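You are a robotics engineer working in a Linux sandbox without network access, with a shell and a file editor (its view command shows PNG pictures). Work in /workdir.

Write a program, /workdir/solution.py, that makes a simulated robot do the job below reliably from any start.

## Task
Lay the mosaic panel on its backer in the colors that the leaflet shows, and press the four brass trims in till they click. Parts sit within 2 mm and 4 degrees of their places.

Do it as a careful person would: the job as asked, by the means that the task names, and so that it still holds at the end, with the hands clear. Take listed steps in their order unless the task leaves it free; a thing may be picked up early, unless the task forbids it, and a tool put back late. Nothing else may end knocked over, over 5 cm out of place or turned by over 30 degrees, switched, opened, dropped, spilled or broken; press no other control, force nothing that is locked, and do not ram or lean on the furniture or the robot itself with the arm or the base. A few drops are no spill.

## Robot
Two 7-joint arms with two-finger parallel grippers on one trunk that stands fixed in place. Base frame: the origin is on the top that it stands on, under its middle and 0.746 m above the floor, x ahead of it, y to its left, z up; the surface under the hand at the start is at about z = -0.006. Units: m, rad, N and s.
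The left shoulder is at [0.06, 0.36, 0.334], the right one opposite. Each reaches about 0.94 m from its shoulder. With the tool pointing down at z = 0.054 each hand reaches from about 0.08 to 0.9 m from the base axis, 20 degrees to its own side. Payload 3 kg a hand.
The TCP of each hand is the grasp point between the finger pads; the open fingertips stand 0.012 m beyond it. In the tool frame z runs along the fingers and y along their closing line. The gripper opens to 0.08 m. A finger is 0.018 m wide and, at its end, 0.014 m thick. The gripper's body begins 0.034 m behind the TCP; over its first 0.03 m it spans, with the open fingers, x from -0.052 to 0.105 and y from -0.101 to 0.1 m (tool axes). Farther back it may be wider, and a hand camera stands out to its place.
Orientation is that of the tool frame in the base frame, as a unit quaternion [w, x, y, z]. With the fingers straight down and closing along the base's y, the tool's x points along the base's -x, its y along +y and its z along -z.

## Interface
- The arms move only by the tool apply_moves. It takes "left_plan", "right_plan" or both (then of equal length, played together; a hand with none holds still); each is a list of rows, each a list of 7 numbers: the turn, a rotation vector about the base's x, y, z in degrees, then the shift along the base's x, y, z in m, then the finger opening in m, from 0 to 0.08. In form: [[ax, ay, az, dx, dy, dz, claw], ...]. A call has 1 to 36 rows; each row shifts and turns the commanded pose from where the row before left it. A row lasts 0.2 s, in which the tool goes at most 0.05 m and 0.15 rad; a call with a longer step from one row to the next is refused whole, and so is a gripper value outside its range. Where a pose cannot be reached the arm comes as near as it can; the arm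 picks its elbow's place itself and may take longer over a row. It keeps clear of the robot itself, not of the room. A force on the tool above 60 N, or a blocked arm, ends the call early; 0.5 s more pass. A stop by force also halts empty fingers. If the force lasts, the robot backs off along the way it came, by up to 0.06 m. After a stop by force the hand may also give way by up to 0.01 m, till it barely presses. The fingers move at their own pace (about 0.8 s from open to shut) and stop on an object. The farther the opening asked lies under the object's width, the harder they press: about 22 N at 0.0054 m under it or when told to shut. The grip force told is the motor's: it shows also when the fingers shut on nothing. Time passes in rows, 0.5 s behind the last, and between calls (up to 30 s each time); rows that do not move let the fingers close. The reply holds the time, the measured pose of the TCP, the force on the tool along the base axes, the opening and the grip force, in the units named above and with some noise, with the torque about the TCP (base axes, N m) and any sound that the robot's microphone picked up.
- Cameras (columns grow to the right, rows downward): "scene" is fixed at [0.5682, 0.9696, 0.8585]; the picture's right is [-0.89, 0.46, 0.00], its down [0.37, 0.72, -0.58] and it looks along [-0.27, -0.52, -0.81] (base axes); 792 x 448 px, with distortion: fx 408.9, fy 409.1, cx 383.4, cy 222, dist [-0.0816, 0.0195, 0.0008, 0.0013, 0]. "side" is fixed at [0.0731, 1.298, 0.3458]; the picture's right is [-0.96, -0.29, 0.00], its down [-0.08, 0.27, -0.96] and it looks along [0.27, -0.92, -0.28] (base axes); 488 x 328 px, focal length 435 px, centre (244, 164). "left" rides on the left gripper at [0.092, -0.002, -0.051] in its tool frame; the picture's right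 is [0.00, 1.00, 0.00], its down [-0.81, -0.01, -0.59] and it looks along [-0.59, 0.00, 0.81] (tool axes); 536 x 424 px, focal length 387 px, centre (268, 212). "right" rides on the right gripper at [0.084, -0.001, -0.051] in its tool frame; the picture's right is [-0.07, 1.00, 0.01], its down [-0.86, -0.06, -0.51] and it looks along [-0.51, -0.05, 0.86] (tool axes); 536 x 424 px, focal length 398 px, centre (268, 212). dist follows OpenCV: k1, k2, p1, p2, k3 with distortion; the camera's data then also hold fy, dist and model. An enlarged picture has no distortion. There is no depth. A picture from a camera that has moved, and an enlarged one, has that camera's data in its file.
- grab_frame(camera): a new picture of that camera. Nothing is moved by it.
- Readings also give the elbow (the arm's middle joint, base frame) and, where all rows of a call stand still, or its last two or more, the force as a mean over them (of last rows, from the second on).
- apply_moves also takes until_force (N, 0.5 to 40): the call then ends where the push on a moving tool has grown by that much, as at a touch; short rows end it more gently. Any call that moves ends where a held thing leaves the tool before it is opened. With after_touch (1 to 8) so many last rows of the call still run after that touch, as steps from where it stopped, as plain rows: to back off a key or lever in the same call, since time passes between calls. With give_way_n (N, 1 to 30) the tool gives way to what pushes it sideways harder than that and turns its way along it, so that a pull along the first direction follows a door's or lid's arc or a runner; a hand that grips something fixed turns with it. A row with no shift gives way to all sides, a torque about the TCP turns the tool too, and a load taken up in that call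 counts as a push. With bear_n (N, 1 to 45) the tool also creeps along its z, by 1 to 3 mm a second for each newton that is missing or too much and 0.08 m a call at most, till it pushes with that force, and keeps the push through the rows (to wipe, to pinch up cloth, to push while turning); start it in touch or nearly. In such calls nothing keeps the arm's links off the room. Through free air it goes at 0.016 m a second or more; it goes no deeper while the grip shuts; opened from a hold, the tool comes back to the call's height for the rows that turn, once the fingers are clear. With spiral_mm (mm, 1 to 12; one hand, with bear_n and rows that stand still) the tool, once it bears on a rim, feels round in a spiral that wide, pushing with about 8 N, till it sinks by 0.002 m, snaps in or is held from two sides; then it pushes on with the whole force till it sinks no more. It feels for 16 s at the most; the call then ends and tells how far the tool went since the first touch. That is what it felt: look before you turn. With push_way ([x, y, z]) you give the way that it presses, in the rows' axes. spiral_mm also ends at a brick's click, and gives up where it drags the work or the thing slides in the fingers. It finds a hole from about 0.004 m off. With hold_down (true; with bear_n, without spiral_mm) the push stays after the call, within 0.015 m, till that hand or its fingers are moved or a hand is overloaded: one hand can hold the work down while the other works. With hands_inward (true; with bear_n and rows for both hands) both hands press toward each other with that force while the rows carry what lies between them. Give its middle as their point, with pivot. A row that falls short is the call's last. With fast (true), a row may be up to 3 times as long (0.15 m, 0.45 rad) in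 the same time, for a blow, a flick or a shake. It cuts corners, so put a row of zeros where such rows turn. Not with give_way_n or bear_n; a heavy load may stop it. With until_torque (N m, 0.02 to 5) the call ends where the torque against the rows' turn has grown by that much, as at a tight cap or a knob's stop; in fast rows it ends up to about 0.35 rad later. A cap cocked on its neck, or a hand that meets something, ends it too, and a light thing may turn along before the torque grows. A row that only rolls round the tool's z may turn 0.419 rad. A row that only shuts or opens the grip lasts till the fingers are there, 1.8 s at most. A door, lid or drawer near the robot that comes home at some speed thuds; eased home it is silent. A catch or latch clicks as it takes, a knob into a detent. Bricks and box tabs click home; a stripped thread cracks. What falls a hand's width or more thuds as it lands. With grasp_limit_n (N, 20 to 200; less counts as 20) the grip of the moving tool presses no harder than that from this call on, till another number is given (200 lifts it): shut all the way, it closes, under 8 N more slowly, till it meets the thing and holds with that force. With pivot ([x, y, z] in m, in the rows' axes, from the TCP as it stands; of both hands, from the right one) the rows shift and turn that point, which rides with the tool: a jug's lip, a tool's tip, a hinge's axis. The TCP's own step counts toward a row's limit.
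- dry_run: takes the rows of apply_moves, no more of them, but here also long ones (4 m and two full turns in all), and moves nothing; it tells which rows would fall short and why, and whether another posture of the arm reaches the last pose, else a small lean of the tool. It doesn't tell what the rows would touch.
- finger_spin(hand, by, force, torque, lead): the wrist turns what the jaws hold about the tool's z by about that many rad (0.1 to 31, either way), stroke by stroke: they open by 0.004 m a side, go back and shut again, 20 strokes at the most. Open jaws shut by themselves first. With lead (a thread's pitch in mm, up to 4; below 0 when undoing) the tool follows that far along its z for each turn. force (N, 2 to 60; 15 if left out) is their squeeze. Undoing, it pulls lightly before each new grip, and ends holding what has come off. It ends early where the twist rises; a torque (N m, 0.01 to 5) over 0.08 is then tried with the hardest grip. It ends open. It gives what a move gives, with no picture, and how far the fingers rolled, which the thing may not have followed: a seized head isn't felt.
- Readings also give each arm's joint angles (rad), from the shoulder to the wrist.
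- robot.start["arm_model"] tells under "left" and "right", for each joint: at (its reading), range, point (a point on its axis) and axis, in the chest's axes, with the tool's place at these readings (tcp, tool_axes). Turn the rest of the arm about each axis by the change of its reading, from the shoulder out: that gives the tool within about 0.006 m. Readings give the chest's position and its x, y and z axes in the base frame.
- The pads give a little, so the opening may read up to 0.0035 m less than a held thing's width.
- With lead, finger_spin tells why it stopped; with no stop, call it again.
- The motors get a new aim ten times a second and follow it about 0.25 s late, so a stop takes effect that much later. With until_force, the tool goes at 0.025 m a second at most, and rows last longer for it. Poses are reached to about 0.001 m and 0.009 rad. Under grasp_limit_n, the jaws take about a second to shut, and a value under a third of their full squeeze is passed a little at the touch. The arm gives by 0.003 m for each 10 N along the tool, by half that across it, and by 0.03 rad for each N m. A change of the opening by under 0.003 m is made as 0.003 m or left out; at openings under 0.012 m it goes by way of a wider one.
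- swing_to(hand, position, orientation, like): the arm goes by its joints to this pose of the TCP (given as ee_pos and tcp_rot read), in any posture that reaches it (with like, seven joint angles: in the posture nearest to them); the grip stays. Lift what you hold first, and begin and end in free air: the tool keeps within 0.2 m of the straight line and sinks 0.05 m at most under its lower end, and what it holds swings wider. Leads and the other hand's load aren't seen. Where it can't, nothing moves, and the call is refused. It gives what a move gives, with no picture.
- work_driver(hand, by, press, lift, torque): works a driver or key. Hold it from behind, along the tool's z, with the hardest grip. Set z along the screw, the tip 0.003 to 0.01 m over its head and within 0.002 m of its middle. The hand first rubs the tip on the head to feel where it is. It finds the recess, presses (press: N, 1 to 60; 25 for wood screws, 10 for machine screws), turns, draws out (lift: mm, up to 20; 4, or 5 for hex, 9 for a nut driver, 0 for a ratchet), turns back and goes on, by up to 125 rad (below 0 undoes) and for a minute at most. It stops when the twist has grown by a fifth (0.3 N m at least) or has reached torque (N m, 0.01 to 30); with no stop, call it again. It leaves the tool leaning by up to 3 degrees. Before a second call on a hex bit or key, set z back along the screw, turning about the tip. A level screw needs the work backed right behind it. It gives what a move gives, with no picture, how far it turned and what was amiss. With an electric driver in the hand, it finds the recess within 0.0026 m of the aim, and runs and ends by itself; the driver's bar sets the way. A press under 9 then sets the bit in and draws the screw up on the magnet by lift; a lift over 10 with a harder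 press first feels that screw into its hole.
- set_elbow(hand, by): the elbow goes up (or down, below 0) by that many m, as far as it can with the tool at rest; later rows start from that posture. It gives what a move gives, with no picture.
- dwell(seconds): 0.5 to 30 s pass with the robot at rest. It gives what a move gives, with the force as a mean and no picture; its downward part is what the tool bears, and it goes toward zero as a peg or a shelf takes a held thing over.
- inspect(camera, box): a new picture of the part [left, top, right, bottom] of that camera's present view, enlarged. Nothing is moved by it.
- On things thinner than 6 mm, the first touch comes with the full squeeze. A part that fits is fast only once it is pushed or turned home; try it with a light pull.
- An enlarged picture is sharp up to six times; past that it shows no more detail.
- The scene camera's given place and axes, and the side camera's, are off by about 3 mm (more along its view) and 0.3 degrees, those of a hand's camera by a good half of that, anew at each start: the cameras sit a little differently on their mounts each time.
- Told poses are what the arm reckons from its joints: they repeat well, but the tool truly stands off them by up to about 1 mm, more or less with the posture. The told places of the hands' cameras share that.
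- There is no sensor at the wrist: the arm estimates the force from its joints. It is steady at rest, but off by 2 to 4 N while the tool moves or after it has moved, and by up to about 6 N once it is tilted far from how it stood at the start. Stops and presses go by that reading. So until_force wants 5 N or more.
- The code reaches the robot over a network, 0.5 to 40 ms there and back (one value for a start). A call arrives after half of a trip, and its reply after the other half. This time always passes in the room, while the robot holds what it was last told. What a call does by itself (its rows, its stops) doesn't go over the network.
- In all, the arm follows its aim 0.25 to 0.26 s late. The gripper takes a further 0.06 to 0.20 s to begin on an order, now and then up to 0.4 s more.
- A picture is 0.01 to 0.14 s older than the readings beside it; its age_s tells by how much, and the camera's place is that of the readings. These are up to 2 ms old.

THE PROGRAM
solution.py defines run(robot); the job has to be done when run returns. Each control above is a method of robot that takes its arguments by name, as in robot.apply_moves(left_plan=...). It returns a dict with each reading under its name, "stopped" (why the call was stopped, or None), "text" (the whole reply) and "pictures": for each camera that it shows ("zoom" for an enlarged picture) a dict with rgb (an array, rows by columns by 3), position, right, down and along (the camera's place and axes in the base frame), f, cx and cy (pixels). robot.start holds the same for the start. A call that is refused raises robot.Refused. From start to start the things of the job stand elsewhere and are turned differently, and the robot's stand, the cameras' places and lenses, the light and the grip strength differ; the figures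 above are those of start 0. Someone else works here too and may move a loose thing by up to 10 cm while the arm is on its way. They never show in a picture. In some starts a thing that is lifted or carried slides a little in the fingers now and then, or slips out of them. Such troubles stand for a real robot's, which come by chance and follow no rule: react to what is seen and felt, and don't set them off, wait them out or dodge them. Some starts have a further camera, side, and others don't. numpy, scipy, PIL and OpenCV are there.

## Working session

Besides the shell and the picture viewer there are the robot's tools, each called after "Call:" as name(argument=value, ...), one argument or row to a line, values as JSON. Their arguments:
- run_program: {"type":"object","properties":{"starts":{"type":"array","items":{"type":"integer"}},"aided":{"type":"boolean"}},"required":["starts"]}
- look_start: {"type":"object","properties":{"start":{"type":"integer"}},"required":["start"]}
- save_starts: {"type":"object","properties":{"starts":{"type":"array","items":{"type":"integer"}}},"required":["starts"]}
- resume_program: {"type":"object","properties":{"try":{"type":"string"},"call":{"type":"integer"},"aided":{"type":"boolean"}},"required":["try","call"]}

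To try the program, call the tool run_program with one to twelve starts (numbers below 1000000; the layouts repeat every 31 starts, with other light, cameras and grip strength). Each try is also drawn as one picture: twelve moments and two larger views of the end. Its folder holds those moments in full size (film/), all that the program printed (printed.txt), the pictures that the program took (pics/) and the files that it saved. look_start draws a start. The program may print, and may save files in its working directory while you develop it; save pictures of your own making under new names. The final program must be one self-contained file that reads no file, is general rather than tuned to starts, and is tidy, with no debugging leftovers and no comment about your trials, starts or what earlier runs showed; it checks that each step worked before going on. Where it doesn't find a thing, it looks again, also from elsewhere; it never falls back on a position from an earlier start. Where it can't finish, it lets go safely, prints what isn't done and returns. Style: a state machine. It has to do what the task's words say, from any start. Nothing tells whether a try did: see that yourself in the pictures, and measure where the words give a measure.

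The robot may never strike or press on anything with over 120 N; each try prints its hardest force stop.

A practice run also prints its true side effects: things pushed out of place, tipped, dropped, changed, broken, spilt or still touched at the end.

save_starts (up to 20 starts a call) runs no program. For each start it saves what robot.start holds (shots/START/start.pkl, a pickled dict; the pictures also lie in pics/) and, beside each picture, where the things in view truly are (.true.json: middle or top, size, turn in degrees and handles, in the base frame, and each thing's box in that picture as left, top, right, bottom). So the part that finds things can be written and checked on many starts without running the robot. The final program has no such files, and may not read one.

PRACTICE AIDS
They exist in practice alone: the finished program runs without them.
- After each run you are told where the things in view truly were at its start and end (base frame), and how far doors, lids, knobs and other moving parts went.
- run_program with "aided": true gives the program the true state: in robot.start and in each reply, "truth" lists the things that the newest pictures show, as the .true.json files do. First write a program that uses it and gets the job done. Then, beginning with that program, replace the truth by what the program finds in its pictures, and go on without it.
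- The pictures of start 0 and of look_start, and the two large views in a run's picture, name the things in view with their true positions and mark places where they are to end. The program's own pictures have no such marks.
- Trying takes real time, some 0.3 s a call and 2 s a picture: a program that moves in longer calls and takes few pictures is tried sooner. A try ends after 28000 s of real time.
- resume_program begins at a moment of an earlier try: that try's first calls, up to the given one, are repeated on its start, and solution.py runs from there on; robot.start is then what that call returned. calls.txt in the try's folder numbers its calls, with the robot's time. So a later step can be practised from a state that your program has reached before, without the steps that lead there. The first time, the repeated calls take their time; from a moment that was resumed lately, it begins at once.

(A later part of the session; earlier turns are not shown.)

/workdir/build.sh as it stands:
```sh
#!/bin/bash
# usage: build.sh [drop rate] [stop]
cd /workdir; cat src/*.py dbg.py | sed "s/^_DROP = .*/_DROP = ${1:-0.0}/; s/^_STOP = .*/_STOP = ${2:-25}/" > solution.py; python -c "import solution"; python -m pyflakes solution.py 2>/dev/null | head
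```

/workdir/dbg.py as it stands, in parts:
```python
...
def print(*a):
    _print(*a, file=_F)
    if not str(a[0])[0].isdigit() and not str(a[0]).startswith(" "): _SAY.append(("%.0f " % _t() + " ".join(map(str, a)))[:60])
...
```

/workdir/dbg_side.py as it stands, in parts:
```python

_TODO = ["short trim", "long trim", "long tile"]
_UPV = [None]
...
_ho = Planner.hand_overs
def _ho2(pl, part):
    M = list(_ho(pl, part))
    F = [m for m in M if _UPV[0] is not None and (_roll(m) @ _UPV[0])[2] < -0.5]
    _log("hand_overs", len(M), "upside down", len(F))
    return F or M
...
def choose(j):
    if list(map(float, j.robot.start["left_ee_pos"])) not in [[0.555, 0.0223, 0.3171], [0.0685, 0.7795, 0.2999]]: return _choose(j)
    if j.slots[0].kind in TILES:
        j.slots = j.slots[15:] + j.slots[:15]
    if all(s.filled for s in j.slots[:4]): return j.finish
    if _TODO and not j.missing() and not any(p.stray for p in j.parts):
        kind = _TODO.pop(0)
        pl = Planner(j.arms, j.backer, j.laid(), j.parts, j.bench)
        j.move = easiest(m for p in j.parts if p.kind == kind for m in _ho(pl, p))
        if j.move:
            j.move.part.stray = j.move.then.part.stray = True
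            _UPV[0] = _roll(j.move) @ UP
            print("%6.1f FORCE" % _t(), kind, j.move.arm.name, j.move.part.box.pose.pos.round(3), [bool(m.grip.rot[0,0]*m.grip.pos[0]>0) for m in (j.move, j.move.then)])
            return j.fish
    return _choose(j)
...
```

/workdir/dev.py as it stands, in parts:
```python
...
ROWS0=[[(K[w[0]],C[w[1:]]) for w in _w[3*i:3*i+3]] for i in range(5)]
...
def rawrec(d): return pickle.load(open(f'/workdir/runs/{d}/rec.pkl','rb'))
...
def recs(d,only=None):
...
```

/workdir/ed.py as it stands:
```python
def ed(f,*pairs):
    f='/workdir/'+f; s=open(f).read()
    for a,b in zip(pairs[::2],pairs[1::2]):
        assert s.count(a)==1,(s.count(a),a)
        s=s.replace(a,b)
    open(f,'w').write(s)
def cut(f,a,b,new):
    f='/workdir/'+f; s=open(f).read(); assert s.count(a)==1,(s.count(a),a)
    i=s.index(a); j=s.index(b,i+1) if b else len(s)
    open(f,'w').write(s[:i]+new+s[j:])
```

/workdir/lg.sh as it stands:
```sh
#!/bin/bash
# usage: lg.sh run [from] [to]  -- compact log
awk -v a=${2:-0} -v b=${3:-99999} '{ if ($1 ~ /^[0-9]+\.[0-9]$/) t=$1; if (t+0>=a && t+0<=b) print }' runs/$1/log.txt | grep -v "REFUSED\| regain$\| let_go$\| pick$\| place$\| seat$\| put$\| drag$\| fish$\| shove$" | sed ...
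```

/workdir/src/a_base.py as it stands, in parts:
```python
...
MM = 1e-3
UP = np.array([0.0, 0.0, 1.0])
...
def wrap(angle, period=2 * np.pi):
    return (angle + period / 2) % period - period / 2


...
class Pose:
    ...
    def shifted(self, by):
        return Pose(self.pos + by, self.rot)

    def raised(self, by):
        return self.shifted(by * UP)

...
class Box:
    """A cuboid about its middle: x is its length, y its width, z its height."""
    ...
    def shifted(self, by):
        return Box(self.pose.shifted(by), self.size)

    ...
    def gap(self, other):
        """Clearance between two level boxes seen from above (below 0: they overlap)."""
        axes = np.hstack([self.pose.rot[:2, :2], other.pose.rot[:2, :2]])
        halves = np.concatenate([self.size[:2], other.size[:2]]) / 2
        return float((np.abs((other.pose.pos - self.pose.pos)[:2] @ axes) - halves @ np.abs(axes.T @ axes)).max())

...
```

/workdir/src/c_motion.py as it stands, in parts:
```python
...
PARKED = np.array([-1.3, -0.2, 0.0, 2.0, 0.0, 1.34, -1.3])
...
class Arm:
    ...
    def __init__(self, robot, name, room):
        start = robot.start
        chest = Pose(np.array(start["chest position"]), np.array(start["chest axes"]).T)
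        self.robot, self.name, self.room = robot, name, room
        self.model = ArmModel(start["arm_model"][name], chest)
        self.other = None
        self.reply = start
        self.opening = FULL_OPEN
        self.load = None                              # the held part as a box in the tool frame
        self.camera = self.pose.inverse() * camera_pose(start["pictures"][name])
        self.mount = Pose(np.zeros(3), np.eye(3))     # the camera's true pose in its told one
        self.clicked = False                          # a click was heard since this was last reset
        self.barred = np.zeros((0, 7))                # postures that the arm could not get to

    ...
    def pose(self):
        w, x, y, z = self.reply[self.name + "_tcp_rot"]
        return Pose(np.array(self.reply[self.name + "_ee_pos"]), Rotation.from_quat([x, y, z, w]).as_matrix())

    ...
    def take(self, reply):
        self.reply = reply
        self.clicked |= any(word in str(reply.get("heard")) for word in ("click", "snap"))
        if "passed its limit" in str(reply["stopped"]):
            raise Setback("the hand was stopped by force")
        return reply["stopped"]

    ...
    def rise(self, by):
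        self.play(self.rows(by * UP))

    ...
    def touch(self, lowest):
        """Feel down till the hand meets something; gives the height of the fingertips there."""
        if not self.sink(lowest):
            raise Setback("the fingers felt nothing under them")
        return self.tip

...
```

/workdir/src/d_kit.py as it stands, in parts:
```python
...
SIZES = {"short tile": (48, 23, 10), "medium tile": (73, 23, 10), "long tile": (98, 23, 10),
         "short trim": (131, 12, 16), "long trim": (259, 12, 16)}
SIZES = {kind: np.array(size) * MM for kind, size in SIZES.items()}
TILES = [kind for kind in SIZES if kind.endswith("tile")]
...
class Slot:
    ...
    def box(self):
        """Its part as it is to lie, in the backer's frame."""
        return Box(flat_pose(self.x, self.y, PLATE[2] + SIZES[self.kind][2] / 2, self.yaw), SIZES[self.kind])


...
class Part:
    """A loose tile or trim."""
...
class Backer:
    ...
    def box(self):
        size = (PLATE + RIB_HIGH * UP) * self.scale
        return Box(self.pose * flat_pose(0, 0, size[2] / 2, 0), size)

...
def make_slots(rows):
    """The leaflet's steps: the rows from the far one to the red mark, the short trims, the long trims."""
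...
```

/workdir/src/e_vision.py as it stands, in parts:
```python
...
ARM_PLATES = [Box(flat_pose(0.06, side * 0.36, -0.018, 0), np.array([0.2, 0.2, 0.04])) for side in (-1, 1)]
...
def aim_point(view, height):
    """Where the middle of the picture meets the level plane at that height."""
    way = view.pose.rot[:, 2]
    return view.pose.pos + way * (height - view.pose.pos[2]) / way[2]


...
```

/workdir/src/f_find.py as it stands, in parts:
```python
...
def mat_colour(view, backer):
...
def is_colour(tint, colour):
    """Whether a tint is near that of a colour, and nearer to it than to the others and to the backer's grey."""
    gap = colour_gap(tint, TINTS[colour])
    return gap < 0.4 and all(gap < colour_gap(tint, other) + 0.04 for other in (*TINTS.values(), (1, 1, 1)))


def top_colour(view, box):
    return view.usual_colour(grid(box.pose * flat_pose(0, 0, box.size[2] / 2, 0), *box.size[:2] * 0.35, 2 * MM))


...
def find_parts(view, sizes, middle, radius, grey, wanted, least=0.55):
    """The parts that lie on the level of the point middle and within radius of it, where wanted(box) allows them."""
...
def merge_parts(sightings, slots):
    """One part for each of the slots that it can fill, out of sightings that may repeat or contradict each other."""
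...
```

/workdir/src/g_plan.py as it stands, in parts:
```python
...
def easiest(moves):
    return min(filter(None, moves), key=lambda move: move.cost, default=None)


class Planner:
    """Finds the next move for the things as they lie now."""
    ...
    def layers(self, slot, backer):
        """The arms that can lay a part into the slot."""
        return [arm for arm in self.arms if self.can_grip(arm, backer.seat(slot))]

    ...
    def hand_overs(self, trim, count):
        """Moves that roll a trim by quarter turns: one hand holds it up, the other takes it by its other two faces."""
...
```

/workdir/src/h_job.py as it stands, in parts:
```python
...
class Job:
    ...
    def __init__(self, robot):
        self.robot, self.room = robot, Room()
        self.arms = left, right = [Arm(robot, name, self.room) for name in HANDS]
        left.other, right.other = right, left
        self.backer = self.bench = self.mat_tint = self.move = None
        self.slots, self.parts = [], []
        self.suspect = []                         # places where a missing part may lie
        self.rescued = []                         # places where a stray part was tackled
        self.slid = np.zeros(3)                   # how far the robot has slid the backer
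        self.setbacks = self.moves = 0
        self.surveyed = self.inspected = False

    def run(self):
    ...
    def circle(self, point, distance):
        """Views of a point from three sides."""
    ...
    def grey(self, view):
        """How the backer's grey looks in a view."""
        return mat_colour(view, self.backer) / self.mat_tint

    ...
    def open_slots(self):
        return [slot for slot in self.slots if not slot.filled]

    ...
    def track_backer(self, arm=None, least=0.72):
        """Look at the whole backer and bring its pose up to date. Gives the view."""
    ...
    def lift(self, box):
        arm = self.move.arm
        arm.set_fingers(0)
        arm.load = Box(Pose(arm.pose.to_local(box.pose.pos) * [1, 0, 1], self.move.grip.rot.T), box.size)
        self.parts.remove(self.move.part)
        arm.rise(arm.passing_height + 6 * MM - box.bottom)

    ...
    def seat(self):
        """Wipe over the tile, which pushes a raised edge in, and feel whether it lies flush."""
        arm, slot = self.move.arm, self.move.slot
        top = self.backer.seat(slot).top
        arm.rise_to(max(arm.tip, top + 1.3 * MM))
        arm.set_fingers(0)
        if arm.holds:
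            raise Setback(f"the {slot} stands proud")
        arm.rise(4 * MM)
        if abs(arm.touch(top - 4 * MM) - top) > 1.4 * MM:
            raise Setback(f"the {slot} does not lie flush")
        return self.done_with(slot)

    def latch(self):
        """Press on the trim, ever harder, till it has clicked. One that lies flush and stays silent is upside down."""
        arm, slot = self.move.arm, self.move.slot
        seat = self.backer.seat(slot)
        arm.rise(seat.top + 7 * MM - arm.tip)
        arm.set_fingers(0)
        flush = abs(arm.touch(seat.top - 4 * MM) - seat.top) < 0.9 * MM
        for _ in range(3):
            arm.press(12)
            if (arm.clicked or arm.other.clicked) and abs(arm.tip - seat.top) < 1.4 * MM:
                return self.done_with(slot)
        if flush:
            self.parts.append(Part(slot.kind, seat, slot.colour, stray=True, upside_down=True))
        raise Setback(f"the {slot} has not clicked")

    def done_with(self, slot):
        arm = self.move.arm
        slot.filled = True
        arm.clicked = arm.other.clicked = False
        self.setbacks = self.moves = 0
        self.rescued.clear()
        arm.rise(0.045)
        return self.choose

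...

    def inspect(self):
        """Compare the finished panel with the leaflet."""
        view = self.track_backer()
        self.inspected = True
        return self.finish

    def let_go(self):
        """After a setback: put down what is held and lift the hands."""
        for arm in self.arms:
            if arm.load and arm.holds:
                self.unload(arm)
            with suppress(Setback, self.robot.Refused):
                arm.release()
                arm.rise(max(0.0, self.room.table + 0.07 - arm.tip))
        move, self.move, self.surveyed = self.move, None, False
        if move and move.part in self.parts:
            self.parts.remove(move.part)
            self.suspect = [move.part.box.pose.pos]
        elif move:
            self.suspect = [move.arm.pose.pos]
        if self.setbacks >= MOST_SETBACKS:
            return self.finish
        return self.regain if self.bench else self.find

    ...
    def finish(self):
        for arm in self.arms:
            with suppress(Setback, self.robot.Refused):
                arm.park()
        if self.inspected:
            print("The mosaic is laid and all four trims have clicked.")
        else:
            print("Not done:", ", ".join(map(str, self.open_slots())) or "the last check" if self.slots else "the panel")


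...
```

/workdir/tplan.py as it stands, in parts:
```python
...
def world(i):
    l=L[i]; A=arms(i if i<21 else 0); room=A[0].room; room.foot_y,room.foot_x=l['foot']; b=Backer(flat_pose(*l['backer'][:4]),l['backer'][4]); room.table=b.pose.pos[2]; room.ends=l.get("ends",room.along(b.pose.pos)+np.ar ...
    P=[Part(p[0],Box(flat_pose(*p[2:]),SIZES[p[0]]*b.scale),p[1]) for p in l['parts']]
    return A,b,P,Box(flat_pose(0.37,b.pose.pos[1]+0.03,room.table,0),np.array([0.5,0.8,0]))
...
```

```bash
cd /workdir && python - <<'E'
from ed import *
ed('src/c_motion.py',
'        self.clicked = False                          # a click was heard since this was last reset\n','        self.clicks = 0                               # heard while this arm moved\n',
'''        self.clicked |= any(word in str(reply.get("heard")) for word in ("click", "snap"))
''','''        if any(word in str(reply.get("heard")) for word in ("click", "snap")):
            self.clicks, self.load = self.clicks + 1, None          # what has clicked must not be lifted again
''')
ed('src/h_job.py',
'''        arm.clicked = arm.other.clicked = False
''','',
'''        flush = abs(arm.touch(seat.top - 4 * MM) - seat.top) < 0.9 * MM
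''','''        flush = arm.touch(seat.top - 3.5 * MM) < seat.top + 0.9 * MM
        latched = sum(other.filled and other.kind not in TILES for other in self.slots)
''',
'if (arm.clicked or arm.other.clicked) and abs(arm.tip - seat.top) < 1.4 * MM:','if arm.clicks + arm.other.clicks > latched and arm.tip < seat.top + 1.4 * MM:',
'if abs(arm.touch(top - 4 * MM) - top) > 1.4 * MM:','if arm.touch(top - 4 * MM) > top + 1.5 * MM:',
'''        arm = self.move.arm
        slot.filled = True
''','''        slot.filled = True
''','''        arm.rise(0.045)
''','''        self.move.arm.rise(0.045)
''',
'''        self.setbacks = self.moves = 0
        self.surveyed = self.inspected = False
''','''        self.setbacks = self.moves = self.inspections = 0
        self.surveyed = False
''',
'''        if self.inspected:
''','''        if self.inspections and not self.open_slots():
''')
cut('src/h_job.py','    def inspect(self):','    def let_go',
'''    def inspect(self):
        """Compare the finished panel with the leaflet from three sides; a slot that looks wrong is taken up again."""
        self.track_backer()
        views = [(view, self.grey(view)) for view in self.circle(self.backer.box.pose.pos, 0.34)]
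        for slot in self.slots:
            if slot.kind in TILES:
                colours = [(top_colour(view, self.backer.seat(slot)), grey) for view, grey in views]
                slot.filled = any(seen is not None and is_colour(seen / grey, slot.colour) for seen, grey in colours)
        self.inspections += 1
        self.suspect = [self.backer.seat(slot).pose.pos for slot in self.open_slots()]
        return self.search if self.suspect and self.inspections == 1 else self.finish

''')
s=open('dbg_side.py').read()
s=s.replace("def _ho2(pl, part):\n    M = list(_ho(pl, part))","def _ho2(pl, part, n):\n    M = list(_ho(pl, part, n))\n    if n > 1: return M").replace("_ho(pl, p))","_ho(pl, p, 1))")
s=s.replace('_TODO = ["short trim", "long trim", "long tile"]','_TODO = ["long tile", "short trim", "long trim"]')
s=s.replace("        if j.move:\n","        if j.move:\n            j.move = replace(j.move, then=replace(j.move.then, goal=Box(j.move.then.goal.pose.raised((j.move.then.part.box.size[2] - j.move.then.goal.size[2]) / 2), j.move.then.part.box.size)))\n")
open('dbg_side.py','w').write(s)
E
./build.sh; cat > t54.py <<'E'
from dev import *
# track_part and survey on recorded views with the plates
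for s,ns in ((6,[44,49,63]),(7,[24,31,36,51]),(9,[56])):
    for v in recs(rawrec(f'030_start{s}'),ns):
        b=v.part; g=mat_colour(v,v.backer)/v.mat_tint
        f=find_parts(v,{'k':b.size},b.pose.pos-b.size[2]/2*UP,b.size[0]/2+0.04,g,lambda o:np.linalg.norm(o.pose.pos-b.pose.pos)<0.02,0.45)
        t=min(v.truth,key=lambda t:np.linalg.norm(t['centre']-b.pose.pos))
        print(s,v.n,t['name'],[(round(p.score,2),(p.box.pose.pos-t['centre'])[:2].round(4),round(wrap(np.degrees(p.box.pose.yaw)-t['yaw'],180),1),p.tint.round(2)) for p in f])
R=rawrec('030_start6'); V=[v for v in recs(R,range(30)) if v.state=='survey']; S=[]; b=V[0].backer
for v in V: S+=find_parts(v,{k:SIZES[k]*b.scale for k in SIZES},aim_point(v,b.pose.pos[2]),0.33,mat_colour(v,b)/v.mat_tint,lambda x:x.gap(b.box)>-0.004 and x.pose.pos[0]<0.5)
for p in S:
    if any(p.box.gap(q)<0 for q in ARM_PLATES): print(p.kind,p.box.pose.pos,round(p.score,2),p.tint.round(2))
print(len(merge_parts(S,V[0].slots)))
E
python t54.py; cat > t44.py <<'E'
from tplan import *
for i in (0,1,2,7):
    A,b,P,bench=world(i)
    for a in A: a.reply=dict(a.reply); a.reply[a.name+'_joint angles']=PARKED
    b=Backer(b.pose.shifted([-0.04,0,0]),b.scale)
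    S=make_slots(ROWS0)
    for s in S[15:]:
        q=Part(s.kind,b.seat(s),'brass',stray=True,upside_down=True); t=time.time()
        pl=Planner(A,b,[b.seat(x) for x in S if x is not s],[q],bench); M=list(pl.hand_overs(q,2)); m=easiest(M)
        print(i,s.kind,q.box.pose.pos[:2].round(2),len(pl.layers(s,b)),len(M),m and (m.arm.name,round(float(m.cost),1)),'%.0fs'%(time.time()-t))
E
python t44.py
```

```text
6 44 medium white tile [(1.28, array([-0.0004,  0.0001]), np.float64(-0.1), array([1.55, 1.49, 1.46], dtype=float32))]
6 49 medium white tile [(1.29, array([-0.0006,  0.0001]), np.float64(-0.1), array([1.55, 1.48, 1.45], dtype=float32))]
6 63 long black tile [(1.06, array([0.0002, 0.0007]), np.float64(-0.1), array([0.48, 0.49, 0.49], dtype=float32))]
7 24 short black tile [(1.14, array([0.0003, 0.0013]), np.float64(-0.1), array([0.32, 0.31, 0.33], dtype=float32))]
7 31 short black tile [(1.14, array([0.0005, 0.0013]), np.float64(0.2), array([0.35, 0.35, 0.37], dtype=float32))]
7 36 short black tile [(1.23, array([0.0003, 0.0012]), np.float64(0.4), array([0.34, 0.34, 0.35], dtype=float32))]
7 51 short black tile [(1.12, array([0.0005, 0.0012]), np.float64(0.2), array([0.32, 0.32, 0.34], dtype=float32))]
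9 56 medium white tile [(1.92, array([0.0003, 0.0011]), np.float64(0.2), array([1.48, 1.42, 1.35], dtype=float32))]
short tile [ 0.1692 -0.278  -0.0041] 1.51 [0.97 0.73 0.6 ]
medium tile [ 0.1708  0.2714 -0.0041] 1.59 [1.56 1.53 1.53]
medium tile [ 0.1726  0.2724 -0.0041] 1.4 [1.49 1.46 1.43]
medium tile [ 0.1742  0.272  -0.0041] 1.32 [1.4  1.36 1.42]
19
0 short trim [0.39 0.48] 1 12 ('left', 7.0) 4s
0 short trim [0.34 0.25] 2 24 ('left', 7.3) 7s
0 long trim [0.3  0.38] 1 12 ('left', 9.6) 3s
0 long trim [0.43 0.35] 0 12 ('left', 7.1) 4s
1 short trim [0.32 0.  ] 2 36 ('right', 8.5) 10s
1 short trim [ 0.31 -0.24] 2 36 ('right', 9.4) 7s
1 long trim [ 0.24 -0.12] 2 36 ('right', 8.7) 9s
1 long trim [ 0.39 -0.12] 2 18 ('right', 8.4) 6s
2 short trim [0.32 0.54] 1 6 ('left', 9.2) 2s
2 short trim [0.32 0.29] 2 14 ('left', 9.8) 4s
2 long trim [0.25 0.41] 0 3 ('left', 11.0) 1s
2 long trim [0.4  0.41] 0 0 None 0s
7 short trim [0.33 0.05] 2 40 ('left', 9.1) 19s
7 short trim [ 0.33 -0.21] 2 40 ('left', 9.3) 13s
7 long trim [ 0.25 -0.08] 2 40 ('left', 9.2) 10s
7 long trim [ 0.41 -0.08] 0 0 None 0s
```

```bash
cd /workdir && ./build.sh && cat dbg_side.py >> solution.py && sed -i 's/^_LIMIT = .*/_LIMIT = 2600/' solution.py && python -c "import solution"
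```

```text
(no output)
```

Call:
run_program(
  starts=[1,3,0,4,5,10,11,12],
  aided=true,
)

```text
start 1: the program ran to its end; ended at 2078 s after 1194 calls; force stops 0; side effects: none; picture: runs/034_start1/film.png
truly, at the start (base frame, m): ribbed backer middle [0.355, -0.121, 0.002], turned -93.0 degrees; long white tile middle [0.436, 0.084, -0.001], turned 67.0 degrees; short black tile middle [0.35, -0.362, -0.001], turned -114.0 degrees; medium brown tile middle [0.46, 0.199, -0.001], turned -89.0 degrees; medium green tile middle [0.268, 0.26, -0.001], turned -86.0 degrees; long brown tile middle [0.416, -0.341, -0.001], turned -87.0 degrees; short white tile middle [0.236, -0.317, -0.001], turned -116.0 degrees; short brown tile middle [0.118, -0.206, -0.001], turned -141.0 degrees; medium white tile middle [0.131, 0.16, -0.001], turned -75.0 degrees; long black tile middle [0.273, 0.126, -0.001], turned 85.0 degrees; long green tile middle [0.392, 0.127, -0.001], turned -100.0 degrees; medium black tile middle [0.228, 0.127, -0.001], turned -100.0 degrees; short brown tile middle [0.285, -0.299, -0.001], turned -93.0 degrees; medium brown tile middle [0.347, 0.258, -0.001], turned -96.0 degrees; short green tile middle [0.386, 0.232, -0.001], turned -98.0 degrees; long white tile middle [0.318, 0.092, -0.001], turned -94.0 degrees
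truly, at the end (base frame, m): ribbed backer middle [0.356, -0.119, 0.002], turned -93.0 degrees; long white tile middle [0.436, 0.084, -0.001], turned 67.0 degrees; short black tile middle [0.35, -0.362, -0.001], turned -114.0 degrees; medium brown tile middle [0.46, 0.199, -0.001], turned -89.0 degrees; medium green tile middle [0.268, 0.26, -0.001], turned -86.0 degrees; long brown tile middle [0.416, -0.341, -0.001], turned -87.0 degrees; short white tile middle [0.236, -0.317, -0.001], turned -116.0 degrees; short brown tile middle [0.118, -0.206, -0.001], turned -141.0 degrees; medium white tile middle [0.131, 0.16, -0.001], turned -75.0 degrees; long black tile middle [0.273, 0.126, -0.001], turned 85.0 degrees; long green tile middle [0.392, 0.127, -0.001], turned -100.0 degrees; medium black tile middle [0.228, 0.127, -0.001], turned -100.0 degrees; short brown tile middle [0.285, -0.299, -0.001], turned -93.0 degrees; medium brown tile middle [0.347, 0.258, -0.001], turned -96.0 degrees; short green tile middle [0.386, 0.232, -0.001], turned -98.0 degrees; long white tile middle [0.331, 0.089, -0.001], turned -92.0 degrees
17 1972 pick: the hand has no room there; 2071 pick: the hand has no room there; 2078 Not done: brass short trim of step 7, brass long trim o

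start 3: the program ran to its end; ended at 1000 s after 711 calls; force stops 2, the hardest at 60 N; side effects: none; picture: runs/034_start3/film.png
truly, at the start (base frame, m): ribbed backer middle [0.405, 0.46, 0.007], turned -95.0 degrees; long white tile middle [0.478, 0.691, 0.004], turned -102.0 degrees; short black tile middle [0.31, 0.257, 0.004], turned -93.0 degrees; medium brown tile middle [0.434, 0.813, 0.004], turned 100.0 degrees; medium green tile middle [0.514, 0.816, 0.004], turned -108.0 degrees; long brown tile middle [0.229, 0.674, 0.004], turned -111.0 degrees; short white tile middle [0.324, 0.789, 0.004], turned 107.0 degrees; short brown tile middle [0.261, 0.265, 0.004], turned -105.0 degrees; medium white tile middle [0.4, 0.244, 0.004], turned 91.0 degrees; long black tile middle [0.384, 0.835, 0.004], turned -94.0 degrees; long green tile middle [0.309, 0.689, 0.004], turned -105.0 degrees; medium black tile middle [0.155, 0.265, 0.004], turned -90.0 degrees; short brown tile middle [0.222, 0.83, 0.004], turned 50.0 degrees; medium brown tile middle [0.417, 0.669, 0.004], turned -99.0 degrees; short green tile middle [0.449, 0.231, 0.004], turned -103.0 degrees; long white tile middle [0.36, 0.708, 0.004], turned -100.0 degrees
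truly, at the end (base frame, m): ribbed backer middle [0.407, 0.461, 0.007], turned -95.0 degrees; long white tile middle [0.478, 0.691, 0.004], turned -102.0 degrees; short black tile middle [0.31, 0.257, 0.004], turned -93.0 degrees; medium brown tile middle [0.434, 0.813, 0.004], turned 100.0 degrees; medium green tile middle [0.514, 0.816, 0.004], turned -108.0 degrees; long brown tile middle [0.229, 0.674, 0.004], turned -111.0 degrees; short white tile middle [0.324, 0.789, 0.004], turned 107.0 degrees; short brown tile middle [0.261, 0.265, 0.004], turned -105.0 degrees; medium white tile middle [0.4, 0.244, 0.004], turned 91.0 degrees; long black tile middle [0.384, 0.835, 0.004], turned -94.0 degrees; long green tile middle [0.309, 0.689, 0.004], turned -105.0 degrees; medium black tile middle [0.155, 0.265, 0.004], turned -90.0 degrees; short brown tile middle [0.222, 0.83, 0.004], turned 50.0 degrees; medium brown tile middle [0.417, 0.669, 0.004], turned -99.0 degrees; short green tile middle [0.449, 0.231, 0.004], turned -103.0 degrees; long white tile middle [0.36, 0.708, 0.004], turned -100.0 degrees
7 744 choose: no brass short trim of step 7 is to be seen; 988 choose: no brass short trim of step 7 is to be seen; 1000 Not done: brass short trim of step 7, brass long trim o

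start 0: the program ran to its end; ended at 1191 s after 852 calls; force stops 1, the hardest at 60 N; side effects: none; picture: runs/034_start0/film.png
truly, at the start (base frame, m): ribbed backer middle [0.407, 0.365, 0.002], turned -104.0 degrees; long white tile middle [0.406, 0.744, -0.001], turned -88.0 degrees; short black tile middle [0.393, 0.149, -0.001], turned -87.0 degrees; medium brown tile middle [0.355, 0.728, -0.001], turned -113.0 degrees; medium green tile middle [0.308, 0.113, -0.001], turned -167.0 degrees; long brown tile middle [0.521, 0.712, -0.001], turned -98.0 degrees; short white tile middle [0.329, 0.187, -0.001], turned -112.0 degrees; short brown tile middle [0.293, 0.2, -0.001], turned -107.0 degrees; medium white tile middle [0.284, 0.774, -0.001], turned -117.0 degrees; long black tile middle [0.339, 0.613, -0.001], turned 76.0 degrees; long green tile middle [0.434, 0.134, -0.001], turned 85.0 degrees; medium black tile middle [0.386, 0.561, -0.001], turned -123.0 degrees; short brown tile middle [0.195, 0.235, -0.001], turned -92.0 degrees; medium brown tile middle [0.219, 0.587, -0.001], turned -118.0 degrees; short green tile middle [0.459, 0.668, -0.001], turned 121.0 degrees; long white tile middle [0.5, 0.593, -0.001], turned 94.0 degrees
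truly, at the end (base frame, m): ribbed backer middle [0.396, 0.37, 0.002], turned -108.0 degrees; long white tile middle [0.462, 0.412, 0.01], turned -108.0 degrees; short black tile middle [0.44, 0.344, 0.01], turned -108.0 degrees; medium brown tile middle [0.422, 0.287, 0.01], turned -108.0 degrees; medium green tile middle [0.442, 0.431, 0.01], turned -108.0 degrees; long brown tile middle [0.417, 0.352, 0.01], turned -108.0 degrees; short white tile middle [0.396, 0.284, 0.01], turned -108.0 degrees; short brown tile middle [0.422, 0.449, 0.01], turned -108.0 degrees; medium white tile middle [0.404, 0.392, 0.01], turned -108.0 degrees; long black tile middle [0.378, 0.313, 0.01], turned -108.0 degrees; long green tile middle [0.39, 0.435, 0.01], turned 72.0 degrees; medium black tile middle [0.365, 0.355, 0.01], turned -108.0 degrees; short brown tile middle [0.347, 0.299, 0.01], turned -108.0 degrees; medium brown tile middle [0.37, 0.453, 0.01], turned -107.0 degrees; short green tile middle [0.352, 0.396, 0.01], turned 73.0 degrees; long white tile middle [0.33, 0.328, 0.01], turned -108.0 degrees
4 960 pick: the brass long trim is not where it was; 1040 drag: the hand was stopped by force; 1191 The mosaic is laid and all four trims have clicked.

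start 4: the program ran to its end; ended at 1090 s after 765 calls; force stops 1, the hardest at 60 N; side effects: none; picture: runs/034_start4/film.png
truly, at the start (base frame, m): ribbed backer middle [0.372, -0.099, 0.0], turned -92.0 degrees; long white tile middle [0.383, 0.114, -0.003], turned -81.0 degrees; short black tile middle [0.452, 0.117, -0.003], turned -95.0 degrees; medium brown tile middle [0.275, 0.265, -0.003], turned -95.0 degrees; medium green tile middle [0.46, 0.316, -0.003], turned -98.0 degrees; long brown tile middle [0.168, 0.176, -0.003], turned -90.0 degrees; short white tile middle [0.283, -0.303, -0.003], turned -95.0 degrees; short brown tile middle [0.416, -0.289, -0.003], turned -95.0 degrees; medium white tile middle [0.384, 0.299, -0.003], turned -71.0 degrees; long black tile middle [0.228, 0.257, -0.003], turned 74.0 degrees; long green tile middle [0.286, 0.14, -0.003], turned -86.0 degrees; medium black tile middle [0.468, -0.306, -0.003], turned -77.0 degrees; short brown tile middle [0.234, -0.33, -0.003], turned -100.0 degrees; medium brown tile middle [0.232, 0.148, -0.003], turned -86.0 degrees; short green tile middle [0.35, -0.287, -0.003], turned 89.0 degrees; long white tile middle [0.34, 0.136, -0.003], turned -80.0 degrees
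truly, at the end (base frame, m): ribbed backer middle [0.354, -0.097, 0.0], turned -92.0 degrees; long white tile middle [0.299, -0.158, 0.009], turned -93.0 degrees; short black tile middle [0.405, -0.112, 0.009], turned -92.0 degrees; medium brown tile middle [0.305, -0.021, 0.009], turned -92.0 degrees; medium green tile middle [0.383, -0.024, 0.009], turned -92.0 degrees; long brown tile middle [0.38, -0.111, 0.009], turned -92.0 degrees; short white tile middle [0.377, -0.185, 0.009], turned -92.0 degrees; short brown tile middle [0.357, -0.011, 0.009], turned -92.0 degrees; medium white tile middle [0.354, -0.073, 0.009], turned -92.0 degrees; long black tile middle [0.352, -0.16, 0.009], turned -92.0 degrees; long green tile middle [0.33, -0.034, 0.009], turned -92.0 degrees; medium black tile middle [0.326, -0.121, 0.009], turned -92.0 degrees; short brown tile middle [0.325, -0.182, 0.009], turned -92.0 degrees; medium brown tile middle [0.403, -0.173, 0.009], turned -92.0 degrees; short green tile middle [0.302, -0.083, 0.009], turned 88.0 degrees; long white tile middle [0.409, -0.038, 0.009], turned -92.0 degrees
3 528 place: the long tile does not go down into its place; 941 pick: the hand was stopped by force; 1090 The mosaic is laid and all four trims have clicked.

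start 5: the program ran to its end; ended at 1113 s after 777 calls; force stops 1, the hardest at 60 N; side effects: none; picture: runs/034_start5/film.png
truly, at the start (base frame, m): ribbed backer middle [0.375, 0.04, 0.005], turned -96.0 degrees; long white tile middle [0.511, 0.4, 0.002], turned 89.0 degrees; short black tile middle [0.323, -0.149, 0.002], turned -67.0 degrees; medium brown tile middle [0.309, -0.213, 0.002], turned -162.0 degrees; medium green tile middle [0.287, 0.423, 0.002], turned 83.0 degrees; long brown tile middle [0.223, 0.298, 0.002], turned -87.0 degrees; short white tile middle [0.368, -0.148, 0.002], turned -77.0 degrees; short brown tile middle [0.326, 0.344, 0.002], turned -67.0 degrees; medium white tile middle [0.401, 0.254, 0.002], turned 96.0 degrees; long black tile middle [0.233, 0.449, 0.002], turned -115.0 degrees; long green tile middle [0.261, 0.245, 0.002], turned -115.0 degrees; medium black tile middle [0.461, 0.361, 0.002], turned -110.0 degrees; short brown tile middle [0.192, -0.158, 0.002], turned -112.0 degrees; medium brown tile middle [0.267, -0.144, 0.002], turned 96.0 degrees; short green tile middle [0.433, -0.211, 0.002], turned -105.0 degrees; long white tile middle [0.347, 0.239, 0.002], turned -85.0 degrees
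truly, at the end (base frame, m): ribbed backer middle [0.344, 0.036, 0.005], turned -96.0 degrees; long white tile middle [0.287, -0.019, 0.013], turned 84.0 degrees; short black tile middle [0.393, 0.019, 0.013], turned -96.0 degrees; medium brown tile middle [0.301, 0.114, 0.013], turned -96.0 degrees; medium green tile middle [0.377, 0.106, 0.013], turned 84.0 degrees; long brown tile middle [0.368, 0.021, 0.013], turned -96.0 degrees; short white tile middle [0.361, -0.051, 0.013], turned -96.0 degrees; short brown tile middle [0.31, -0.045, 0.013], turned -96.0 degrees; medium white tile middle [0.346, 0.059, 0.013], turned 84.0 degrees; long black tile middle [0.338, -0.024, 0.013], turned -96.0 degrees; long green tile middle [0.325, 0.1, 0.013], turned -96.0 degrees; medium black tile middle [0.316, 0.015, 0.013], turned -96.0 degrees; short brown tile middle [0.353, 0.121, 0.013], turned -95.0 degrees; medium brown tile middle [0.387, -0.041, 0.013], turned 84.0 degrees; short green tile middle [0.295, 0.054, 0.013], turned -96.0 degrees; long white tile middle [0.401, 0.092, 0.013], turned -96.0 degrees
3 315 seat: the green medium tile of step 3 stands proud; 474 pick: the hand was stopped by force; 1112 The mosaic is laid and all four trims have clicked.

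start 10: the program ran to its end; ended at 1306 s after 869 calls; force stops 0; side effects: none; picture: runs/034_start10/film.png
truly, at the start (base frame, m): ribbed backer middle [0.348, -0.124, 0.006], turned -94.0 degrees; long white tile middle [0.402, 0.19, 0.003], turned -70.0 degrees; short black tile middle [0.291, -0.326, 0.003], turned -82.0 degrees; medium brown tile middle [0.185, 0.265, 0.003], turned -85.0 degrees; medium green tile middle [0.462, 0.192, 0.003], turned -95.0 degrees; long brown tile middle [0.421, 0.081, 0.003], turned 76.0 degrees; short white tile middle [0.188, -0.307, 0.003], turned 88.0 degrees; short brown tile middle [0.145, -0.214, 0.003], turned -69.0 degrees; medium white tile middle [0.341, -0.348, 0.003], turned -90.0 degrees; long black tile middle [0.374, 0.09, 0.003], turned 84.0 degrees; long green tile middle [0.279, 0.233, 0.003], turned 98.0 degrees; medium black tile middle [0.147, 0.11, 0.003], turned -96.0 degrees; short brown tile middle [0.234, 0.129, 0.003], turned -105.0 degrees; medium brown tile middle [0.4, -0.343, 0.003], turned 117.0 degrees; short green tile middle [0.358, 0.269, 0.003], turned 76.0 degrees; long white tile middle [0.283, 0.1, 0.003], turned -98.0 degrees
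truly, at the end (base frame, m): ribbed backer middle [0.336, -0.128, 0.006], turned -93.0 degrees; long white tile middle [0.28, -0.188, 0.015], turned -93.0 degrees; short black tile middle [0.388, -0.143, 0.015], turned -93.0 degrees; medium brown tile middle [0.288, -0.05, 0.015], turned -93.0 degrees; medium green tile middle [0.367, -0.055, 0.015], turned -94.0 degrees; long brown tile middle [0.362, -0.141, 0.015], turned 87.0 degrees; short white tile middle [0.358, -0.217, 0.015], turned 87.0 degrees; short brown tile middle [0.305, -0.214, 0.015], turned -94.0 degrees; medium white tile middle [0.338, -0.104, 0.015], turned -93.0 degrees; long black tile middle [0.333, -0.191, 0.015], turned 87.0 degrees; long green tile middle [0.313, -0.064, 0.015], turned 86.0 degrees; medium black tile middle [0.308, -0.15, 0.015], turned -93.0 degrees; short brown tile middle [0.341, -0.04, 0.015], turned -93.0 degrees; medium brown tile middle [0.385, -0.206, 0.015], turned 87.0 degrees; short green tile middle [0.284, -0.113, 0.015], turned -93.0 degrees; long white tile middle [0.393, -0.068, 0.015], turned -93.0 degrees
3 251 place: stopped (left hand): the held thing left the tool; 922 place: the short tile does not go down into its place; 1306 The mosaic is laid and all four trims have clicked.

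start 11: the program ran to its end; ended at 2298 s after 1531 calls; force stops 0; side effects: none; picture: runs/034_start11/film.png
truly, at the start (base frame, m): ribbed backer middle [0.377, -0.051, 0.002], turned -80.0 degrees; long white tile middle [0.313, 0.149, -0.001], turned 85.0 degrees; short black tile middle [0.385, -0.333, -0.001], turned 94.0 degrees; medium brown tile middle [0.198, 0.299, -0.001], turned -83.0 degrees; medium green tile middle [0.363, 0.159, -0.001], turned -95.0 degrees; long brown tile middle [0.195, 0.148, -0.001], turned -70.0 degrees; short white tile middle [0.483, -0.299, -0.001], turned 140.0 degrees; short brown tile middle [0.357, -0.266, -0.001], turned 104.0 degrees; medium white tile middle [0.429, -0.266, -0.001], turned 93.0 degrees; long black tile middle [0.288, 0.291, -0.001], turned 77.0 degrees; long green tile middle [0.436, 0.18, -0.001], turned -89.0 degrees; medium black tile middle [0.349, 0.336, -0.001], turned -91.0 degrees; short brown tile middle [0.099, 0.165, -0.001], turned -78.0 degrees; medium brown tile middle [0.25, 0.145, -0.001], turned 99.0 degrees; short green tile middle [0.108, -0.219, -0.001], turned -55.0 degrees; long white tile middle [0.401, 0.308, -0.001], turned 105.0 degrees
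truly, at the end (base frame, m): ribbed backer middle [0.379, -0.042, 0.002], turned -70.0 degrees; long white tile middle [0.409, 0.038, 0.011], turned 110.0 degrees; short black tile middle [0.435, -0.036, 0.011], turned 110.0 degrees; medium brown tile middle [0.302, 0.013, 0.011], turned -70.0 degrees; medium green tile middle [0.379, 0.04, 0.011], turned -70.0 degrees; long brown tile middle [0.409, -0.044, 0.011], turned -70.0 degrees; short white tile middle [0.436, -0.117, 0.011], turned 110.0 degrees; short brown tile middle [0.349, 0.043, 0.011], turned 110.0 degrees; medium white tile middle [0.371, -0.018, 0.011], turned 110.0 degrees; long black tile middle [0.401, -0.103, 0.011], turned 110.0 degrees; long green tile middle [0.332, 0.01, 0.011], turned -70.0 degrees; medium black tile middle [0.363, -0.074, 0.011], turned -70.0 degrees; short brown tile middle [0.384, -0.136, 0.011], turned -70.0 degrees; medium brown tile middle [0.456, -0.097, 0.011], turned 110.0 degrees; short green tile middle [0.324, -0.048, 0.011], turned -70.0 degrees; long white tile middle [0.351, -0.121, 0.011], turned 109.0 degrees
15 2137 latch: the brass short trim of step 7 has not clicked; 2289 latch: the brass short trim of step 7 has not clicked; 2298 Not done: brass short trim of step 7, brass short trim

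start 12: the program ran to its end; ended at 2692 s after 1913 calls; force stops 1, the hardest at 60 N; side effects: none; picture: runs/034_start12/film.png
truly, at the start (base frame, m): ribbed backer middle [0.395, 0.396, 0.006], turned -92.0 degrees; long white tile middle [0.488, 0.605, 0.003], turned -93.0 degrees; short black tile middle [0.487, 0.749, 0.003], turned -109.0 degrees; medium brown tile middle [0.112, 0.673, 0.003], turned -104.0 degrees; medium green tile middle [0.367, 0.759, 0.003], turned 91.0 degrees; long brown tile middle [0.313, 0.651, 0.003], turned -96.0 degrees; short white tile middle [0.385, 0.198, 0.003], turned -117.0 degrees; short brown tile middle [0.256, 0.196, 0.003], turned -100.0 degrees; medium white tile middle [0.335, 0.203, 0.003], turned 89.0 degrees; long black tile middle [0.416, 0.72, 0.003], turned 99.0 degrees; long green tile middle [0.404, 0.039, 0.003], turned -33.0 degrees; medium black tile middle [0.447, 0.165, 0.003], turned 109.0 degrees; short brown tile middle [0.193, 0.179, 0.003], turned -79.0 degrees; medium brown tile middle [0.27, 0.121, 0.003], turned -165.0 degrees; short green tile middle [0.181, 0.704, 0.003], turned -135.0 degrees; long white tile middle [0.434, 0.602, 0.003], turned 95.0 degrees
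truly, at the end (base frame, m): ribbed backer middle [0.372, 0.398, 0.006], turned -92.0 degrees; long white tile middle [0.315, 0.334, 0.015], turned -92.0 degrees; short black tile middle [0.427, 0.384, 0.015], turned -92.0 degrees; medium brown tile middle [0.32, 0.478, 0.015], turned -92.0 degrees; medium green tile middle [0.402, 0.476, 0.015], turned 88.0 degrees; long brown tile middle [0.4, 0.384, 0.015], turned -92.0 degrees; short white tile middle [0.396, 0.306, 0.015], turned -92.0 degrees; short brown tile middle [0.342, 0.308, 0.015], turned -92.0 degrees; medium white tile middle [0.373, 0.423, 0.015], turned 88.0 degrees; long black tile middle [0.371, 0.332, 0.015], turned 88.0 degrees; long green tile middle [0.347, 0.465, 0.015], turned 88.0 degrees; medium black tile middle [0.344, 0.374, 0.015], turned 88.0 degrees; short brown tile middle [0.375, 0.49, 0.015], turned -92.0 degrees; medium brown tile middle [0.425, 0.318, 0.015], turned -92.0 degrees; short green tile middle [0.317, 0.413, 0.015], turned -92.0 degrees; long white tile middle [0.429, 0.463, 0.015], turned 88.0 degrees
14 2367 place: the short trim does not go down into its place; 2674 place: the short trim does not go down into its place; 2692 Not done: brass short trim of step 7, brass short trim
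```

```bash
cd /workdir && ./lg.sh 034_start11 | grep -n "^[a-z_]*: " | head -4;  ./lg.sh 034_start11 | grep -v " true" | awk '/CHOOSE.*step 7/{f=1} f' | head -64
```

```text
170:latch: the brass short trim of step 7 has not clicked
177:latch: the brass short trim of step 7 has not clicked
196:latch: the brass short trim of step 7 has not clicked
207:latch: the brass short trim of step 7 has not clicked
 752.8 CHOOSE right pick brass short trim of step 7 short trim [ 0.349 -0.414] [0.029 0.242] lean 0 cost 1.6 cpu 0.1
 #63 box 0.98 d [-0.6 -0.4 0. ] [-0. -0. 0.2]
 touch 0.1 over table, 6.1 over lowest
 lifted along 0.000 width 10.9 F [-1.5 -0.2 -1.7] T [ 0.04 -0.1 -0.05]
 width -1.2
 #64 box 0.96 d [-0.2 0. 0. ] [-0. 0.1 0.3]
 #64 backer 0.71 d [-0.6 0.3 0. ] 0.03 deg
 touch 25.0 over table, 6.5 over lowest
 791.6 latch
 touch 29.4 over table, 4.8 over lowest
latch: the brass short trim of step 7 has not clicked
 #65 backer 0.84 d [ 1.7 -1.4 0. ] -0.06 deg
 #68 stray brass 132 0.91 ([ 0.378, -0.172, 0.021]), 'yaw 12 tilt 5 h 16')
 816.9 CHOOSE right shove brass short trim of step 7 short trim [ 0.378 -0.172] [ 0.001 -0.001] lean 0 cost 0.1 cpu 0.3
 touch 29.3 over table, 8.3 over lowest
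 827.8 latch
 touch 29.4 over table, 4.8 over lowest
latch: the brass short trim of step 7 has not clicked
 #69 backer 0.77 d [0.8 0.5 0. ] 0.09 deg
 #72 stray brass 132 0.97 ([ 0.377, -0.173, 0.021]), 'yaw 11 tilt 2 h 16')
 861.7 CHOOSE left fish None short trim [ 0.377 -0.173] [-0.007 -0.048] lean 0 cost 0.2 cpu 0.7
 lifted along 0.000 width 10.9 F [ 0.5 -0.4 1. ] T [-0.07 0.14 0.18]
 touch 9.8 over table, 6.9 over lowest
 #75 stray brass 132 0.96 ([ 0.369, -0.22 , 0.008]), 'yaw 12 tilt 5 h 16')
 894.3 survey
 parts 4 of 4, cpu 4.4
 934.2 CHOOSE left pick brass short trim of step 7 short trim [ 0.372 -0.22 ] [0.008 0.048] lean 0 cost 0.5 cpu 0.2
 #82 box 0.98 d [-0.7 0.2 -0. ] [-0. 0. -0.8]
 touch -0.6 over table, 5.4 over lowest
 lifted along 0.000 width 10.9 F [-0.1 -0.1 -0.4] T [-0.08 0.04 0.11]
 width -1.2
 #83 box 0.73 d [-0.2 0.2 0. ] [-0. -0.1 0.1]
 #83 backer 0.91 d [-2.1 -0.5 -0.2] -0.00 deg
 touch 24.2 over table, 5.9 over lowest
 957.9 latch
 touch 29.0 over table, 4.4 over lowest
latch: the brass short trim of step 7 has not clicked
 #84 backer 0.80 d [ 1.4 -1.3 -0. ] -0.03 deg
 971.5 CHOOSE left shove None short trim [ 0.378 -0.173] [0.014 0.003] lean 0 cost 0.1 cpu 13.8
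 touch 28.6 over table, 8.5 over lowest
 #85 backer 0.49 d [ 2.4 -1.3 -0. ] 2.25 deg
 #85 backer 0.81 d [ 7.1 -0.2 -0. ] 2.29 deg
 #88 stray brass 132 0.88 ([ 0.391, -0.172, 0.021]), 'yaw 13 tilt 6 h 16')
1017.5 CHOOSE right shove brass short trim of step 7 short trim [ 0.391 -0.172] [ 0. -0.001] lean 0 cost 0.1 cpu 0.3
 touch 29.5 over table, 8.7 over lowest
1028.2 latch
 touch 29.4 over table, 4.8 over lowest
latch: the brass short trim of step 7 has not clicked
 #89 backer 0.77 d [1.1 0.8 0. ] 0.21 deg
 #92 stray brass 132 0.77 ([ 0.391, -0.172, 0.021]), 'yaw 13 tilt 6 h 16')
1074.8 CHOOSE left fish None short trim [ 0.391 -0.172] [-0.041 -0.069] lean 0 cost 0.5 cpu 0.7
 lifted along 0.000 width 11.6 F [ 0.1 0.1 -0.5] T [-0.13 0.06 0.13]
 touch 7.6 over table, 7.8 over lowest
 #95 stray brass 132 0.79 ([ 0.349, -0.242, 0.007]), 'yaw 14 tilt 3 h 16')
1125.4 survey
 parts 4 of 4, cpu 4.7
1154.5 CHOOSE left pick brass short trim of step 7 short trim [ 0.35 -0.243] [0.042 0.071] lean 0 cost 0.4 cpu 0.2
 #102 box 0.97 d [-1.1 -0.6 -0. ] [ 0. -0. -1.]
 touch -0.5 over table, 5.5 over lowest
 lifted along 0.000 width 10.9 F [0.7 0.2 0.6] T [0.01 0.06 0.13]
 width -1.2
 #103 box 0.73 d [-1.3 0. 0. ] [ 0. -0.2 0.1]
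 #103 backer 0.94 d [-2.1 -1.6 -0.6] -0.14 deg
 touch 25.5 over table, 5.6 over lowest
```

```bash
cd /workdir && ./lg.sh 034_start12 | grep -n "^[a-z_]*: " | head -4;  ./lg.sh 034_start12 | grep -v " true" | awk '/CHOOSE.*step 7/{f=1} f' | head -50
```

```text
36:place: stopped (left hand): the held thing left the tool; the commanded pose is now the measured one
44:pick: the hand was stopped by force
72:place: stopped (left hand): the held thing left the tool; the commanded pose is now the measured one
133:pick: the medium tile is not held as it should be
1147.9 CHOOSE left pick brass short trim of step 7 short trim [0.364 0.627] [ 0.017 -0.106] lean 0 cost 1.0 cpu 0.1
 #118 box 0.97 d [1.7 1.1 0. ] [ 0. 0. -0.7]
 touch -0.1 over table, 5.9 over lowest
 lifted along 0.000 width 10.9 F [ 1.8 0.4 -0.8] T [ 0. 0.21 -0.06]
 width -1.4
 #119 box 0.73 d [-0. -0.2 0. ] [ 0. 0. -0.]
 #119 backer 0.78 d [-1.5 0.6 0.4] 0.10 deg
 touch 24.9 over table, 6.1 over lowest
1177.0 latch
 touch 29.9 over table, 4.7 over lowest
latch: the brass short trim of step 7 has not clicked
 #120 backer 0.85 d [-0. 1. -0.] 0.13 deg
 #123 stray brass 134 0.94 ([0.379, 0.523, 0.021]), 'yaw 177 tilt 1 h 16')
1203.8 CHOOSE left shove brass short trim of step 7 short trim [0.379 0.523] [-0. 0.] lean 0 cost 0.2 cpu 0.1
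 touch 29.8 over table, 8.7 over lowest
1214.7 latch
 touch 29.7 over table, 4.5 over lowest
latch: the brass short trim of step 7 has not clicked
 #124 backer 0.75 d [ 0.4 0. -0. ] -0.04 deg
 #127 stray brass 134 0.90 ([0.379, 0.523, 0.021]), 'yaw 177 tilt 1 h 16')
1241.8 CHOOSE left fish None short trim [0.379 0.523] [-0.009 0.063] lean 0 cost 0.3 cpu 0.3
 lifted along 0.000 width 11.2 F [ 2.4 0.6 -0.7] T [-0.04 0.3 -0.11]
 touch 9.3 over table, 7.2 over lowest
 #130 stray brass 134 0.85 ([0.37 , 0.587, 0.008]), 'yaw 177 tilt 6 h 16')
1274.0 survey
 parts 4 of 4, cpu 4.4
1296.8 CHOOSE left pick brass short trim of step 7 short trim [0.37 0.586] [ 0.009 -0.062] lean 0 cost 0.5 cpu 0.1
 #137 box 0.96 d [ 0.1 -0.4 -0. ] [-0. -0. -0.2]
 touch -0.0 over table, 6.0 over lowest
 lifted along 0.000 width 10.9 F [ 2.8 0. -0.6] T [ 0.07 0.24 -0.09]
 width -1.4
 #138 box 0.73 d [-0.1 -0.2 0. ] [ 0. -0.1 -0.1]
 #138 backer 0.86 d [-1.1 -0. -0. ] -0.25 deg
 touch 26.3 over table, 6.2 over lowest
1319.2 latch
 touch 29.7 over table, 4.5 over lowest
latch: the brass short trim of step 7 has not clicked
 #139 backer 0.78 d [ 0.7 -0.1 -0. ] 0.29 deg
 #142 stray brass 134 0.95 ([0.379, 0.523, 0.021]), 'yaw 177 tilt 1 h 16')
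1344.7 CHOOSE left shove None short trim [0.379 0.523] [0.001 0.014] lean 0 cost 0.2 cpu 0.6
 touch 29.9 over table, 8.8 over lowest
 #143 backer 0.76 d [ 0.2 0.2 -0. ] -0.02 deg
 #146 stray brass 134 0.96 ([0.379, 0.523, 0.021]), 'yaw 178 tilt 1 h 16')
1372.1 CHOOSE left shove None short trim [0.379 0.523] [ 0.014 -0.001] lean 0 cost 0.2 cpu 0.7
 touch 29.8 over table, 8.9 over lowest
 #147 backer 0.76 d [ 1.7 0.2 -0. ] -0.60 deg
 #150 stray brass 134 0.96 ([0.382, 0.524, 0.021]), 'yaw -3 tilt 4 h 16')
1399.3 CHOOSE left shove None short trim [0.382 0.524] [-0.014 0.001] lean 0 cost 0.3 cpu 0.9
 touch 29.7 over table, 8.5 over lowest
 #151 backer 0.74 d [-4.6 0.4 -0. ] 1.57 deg
```

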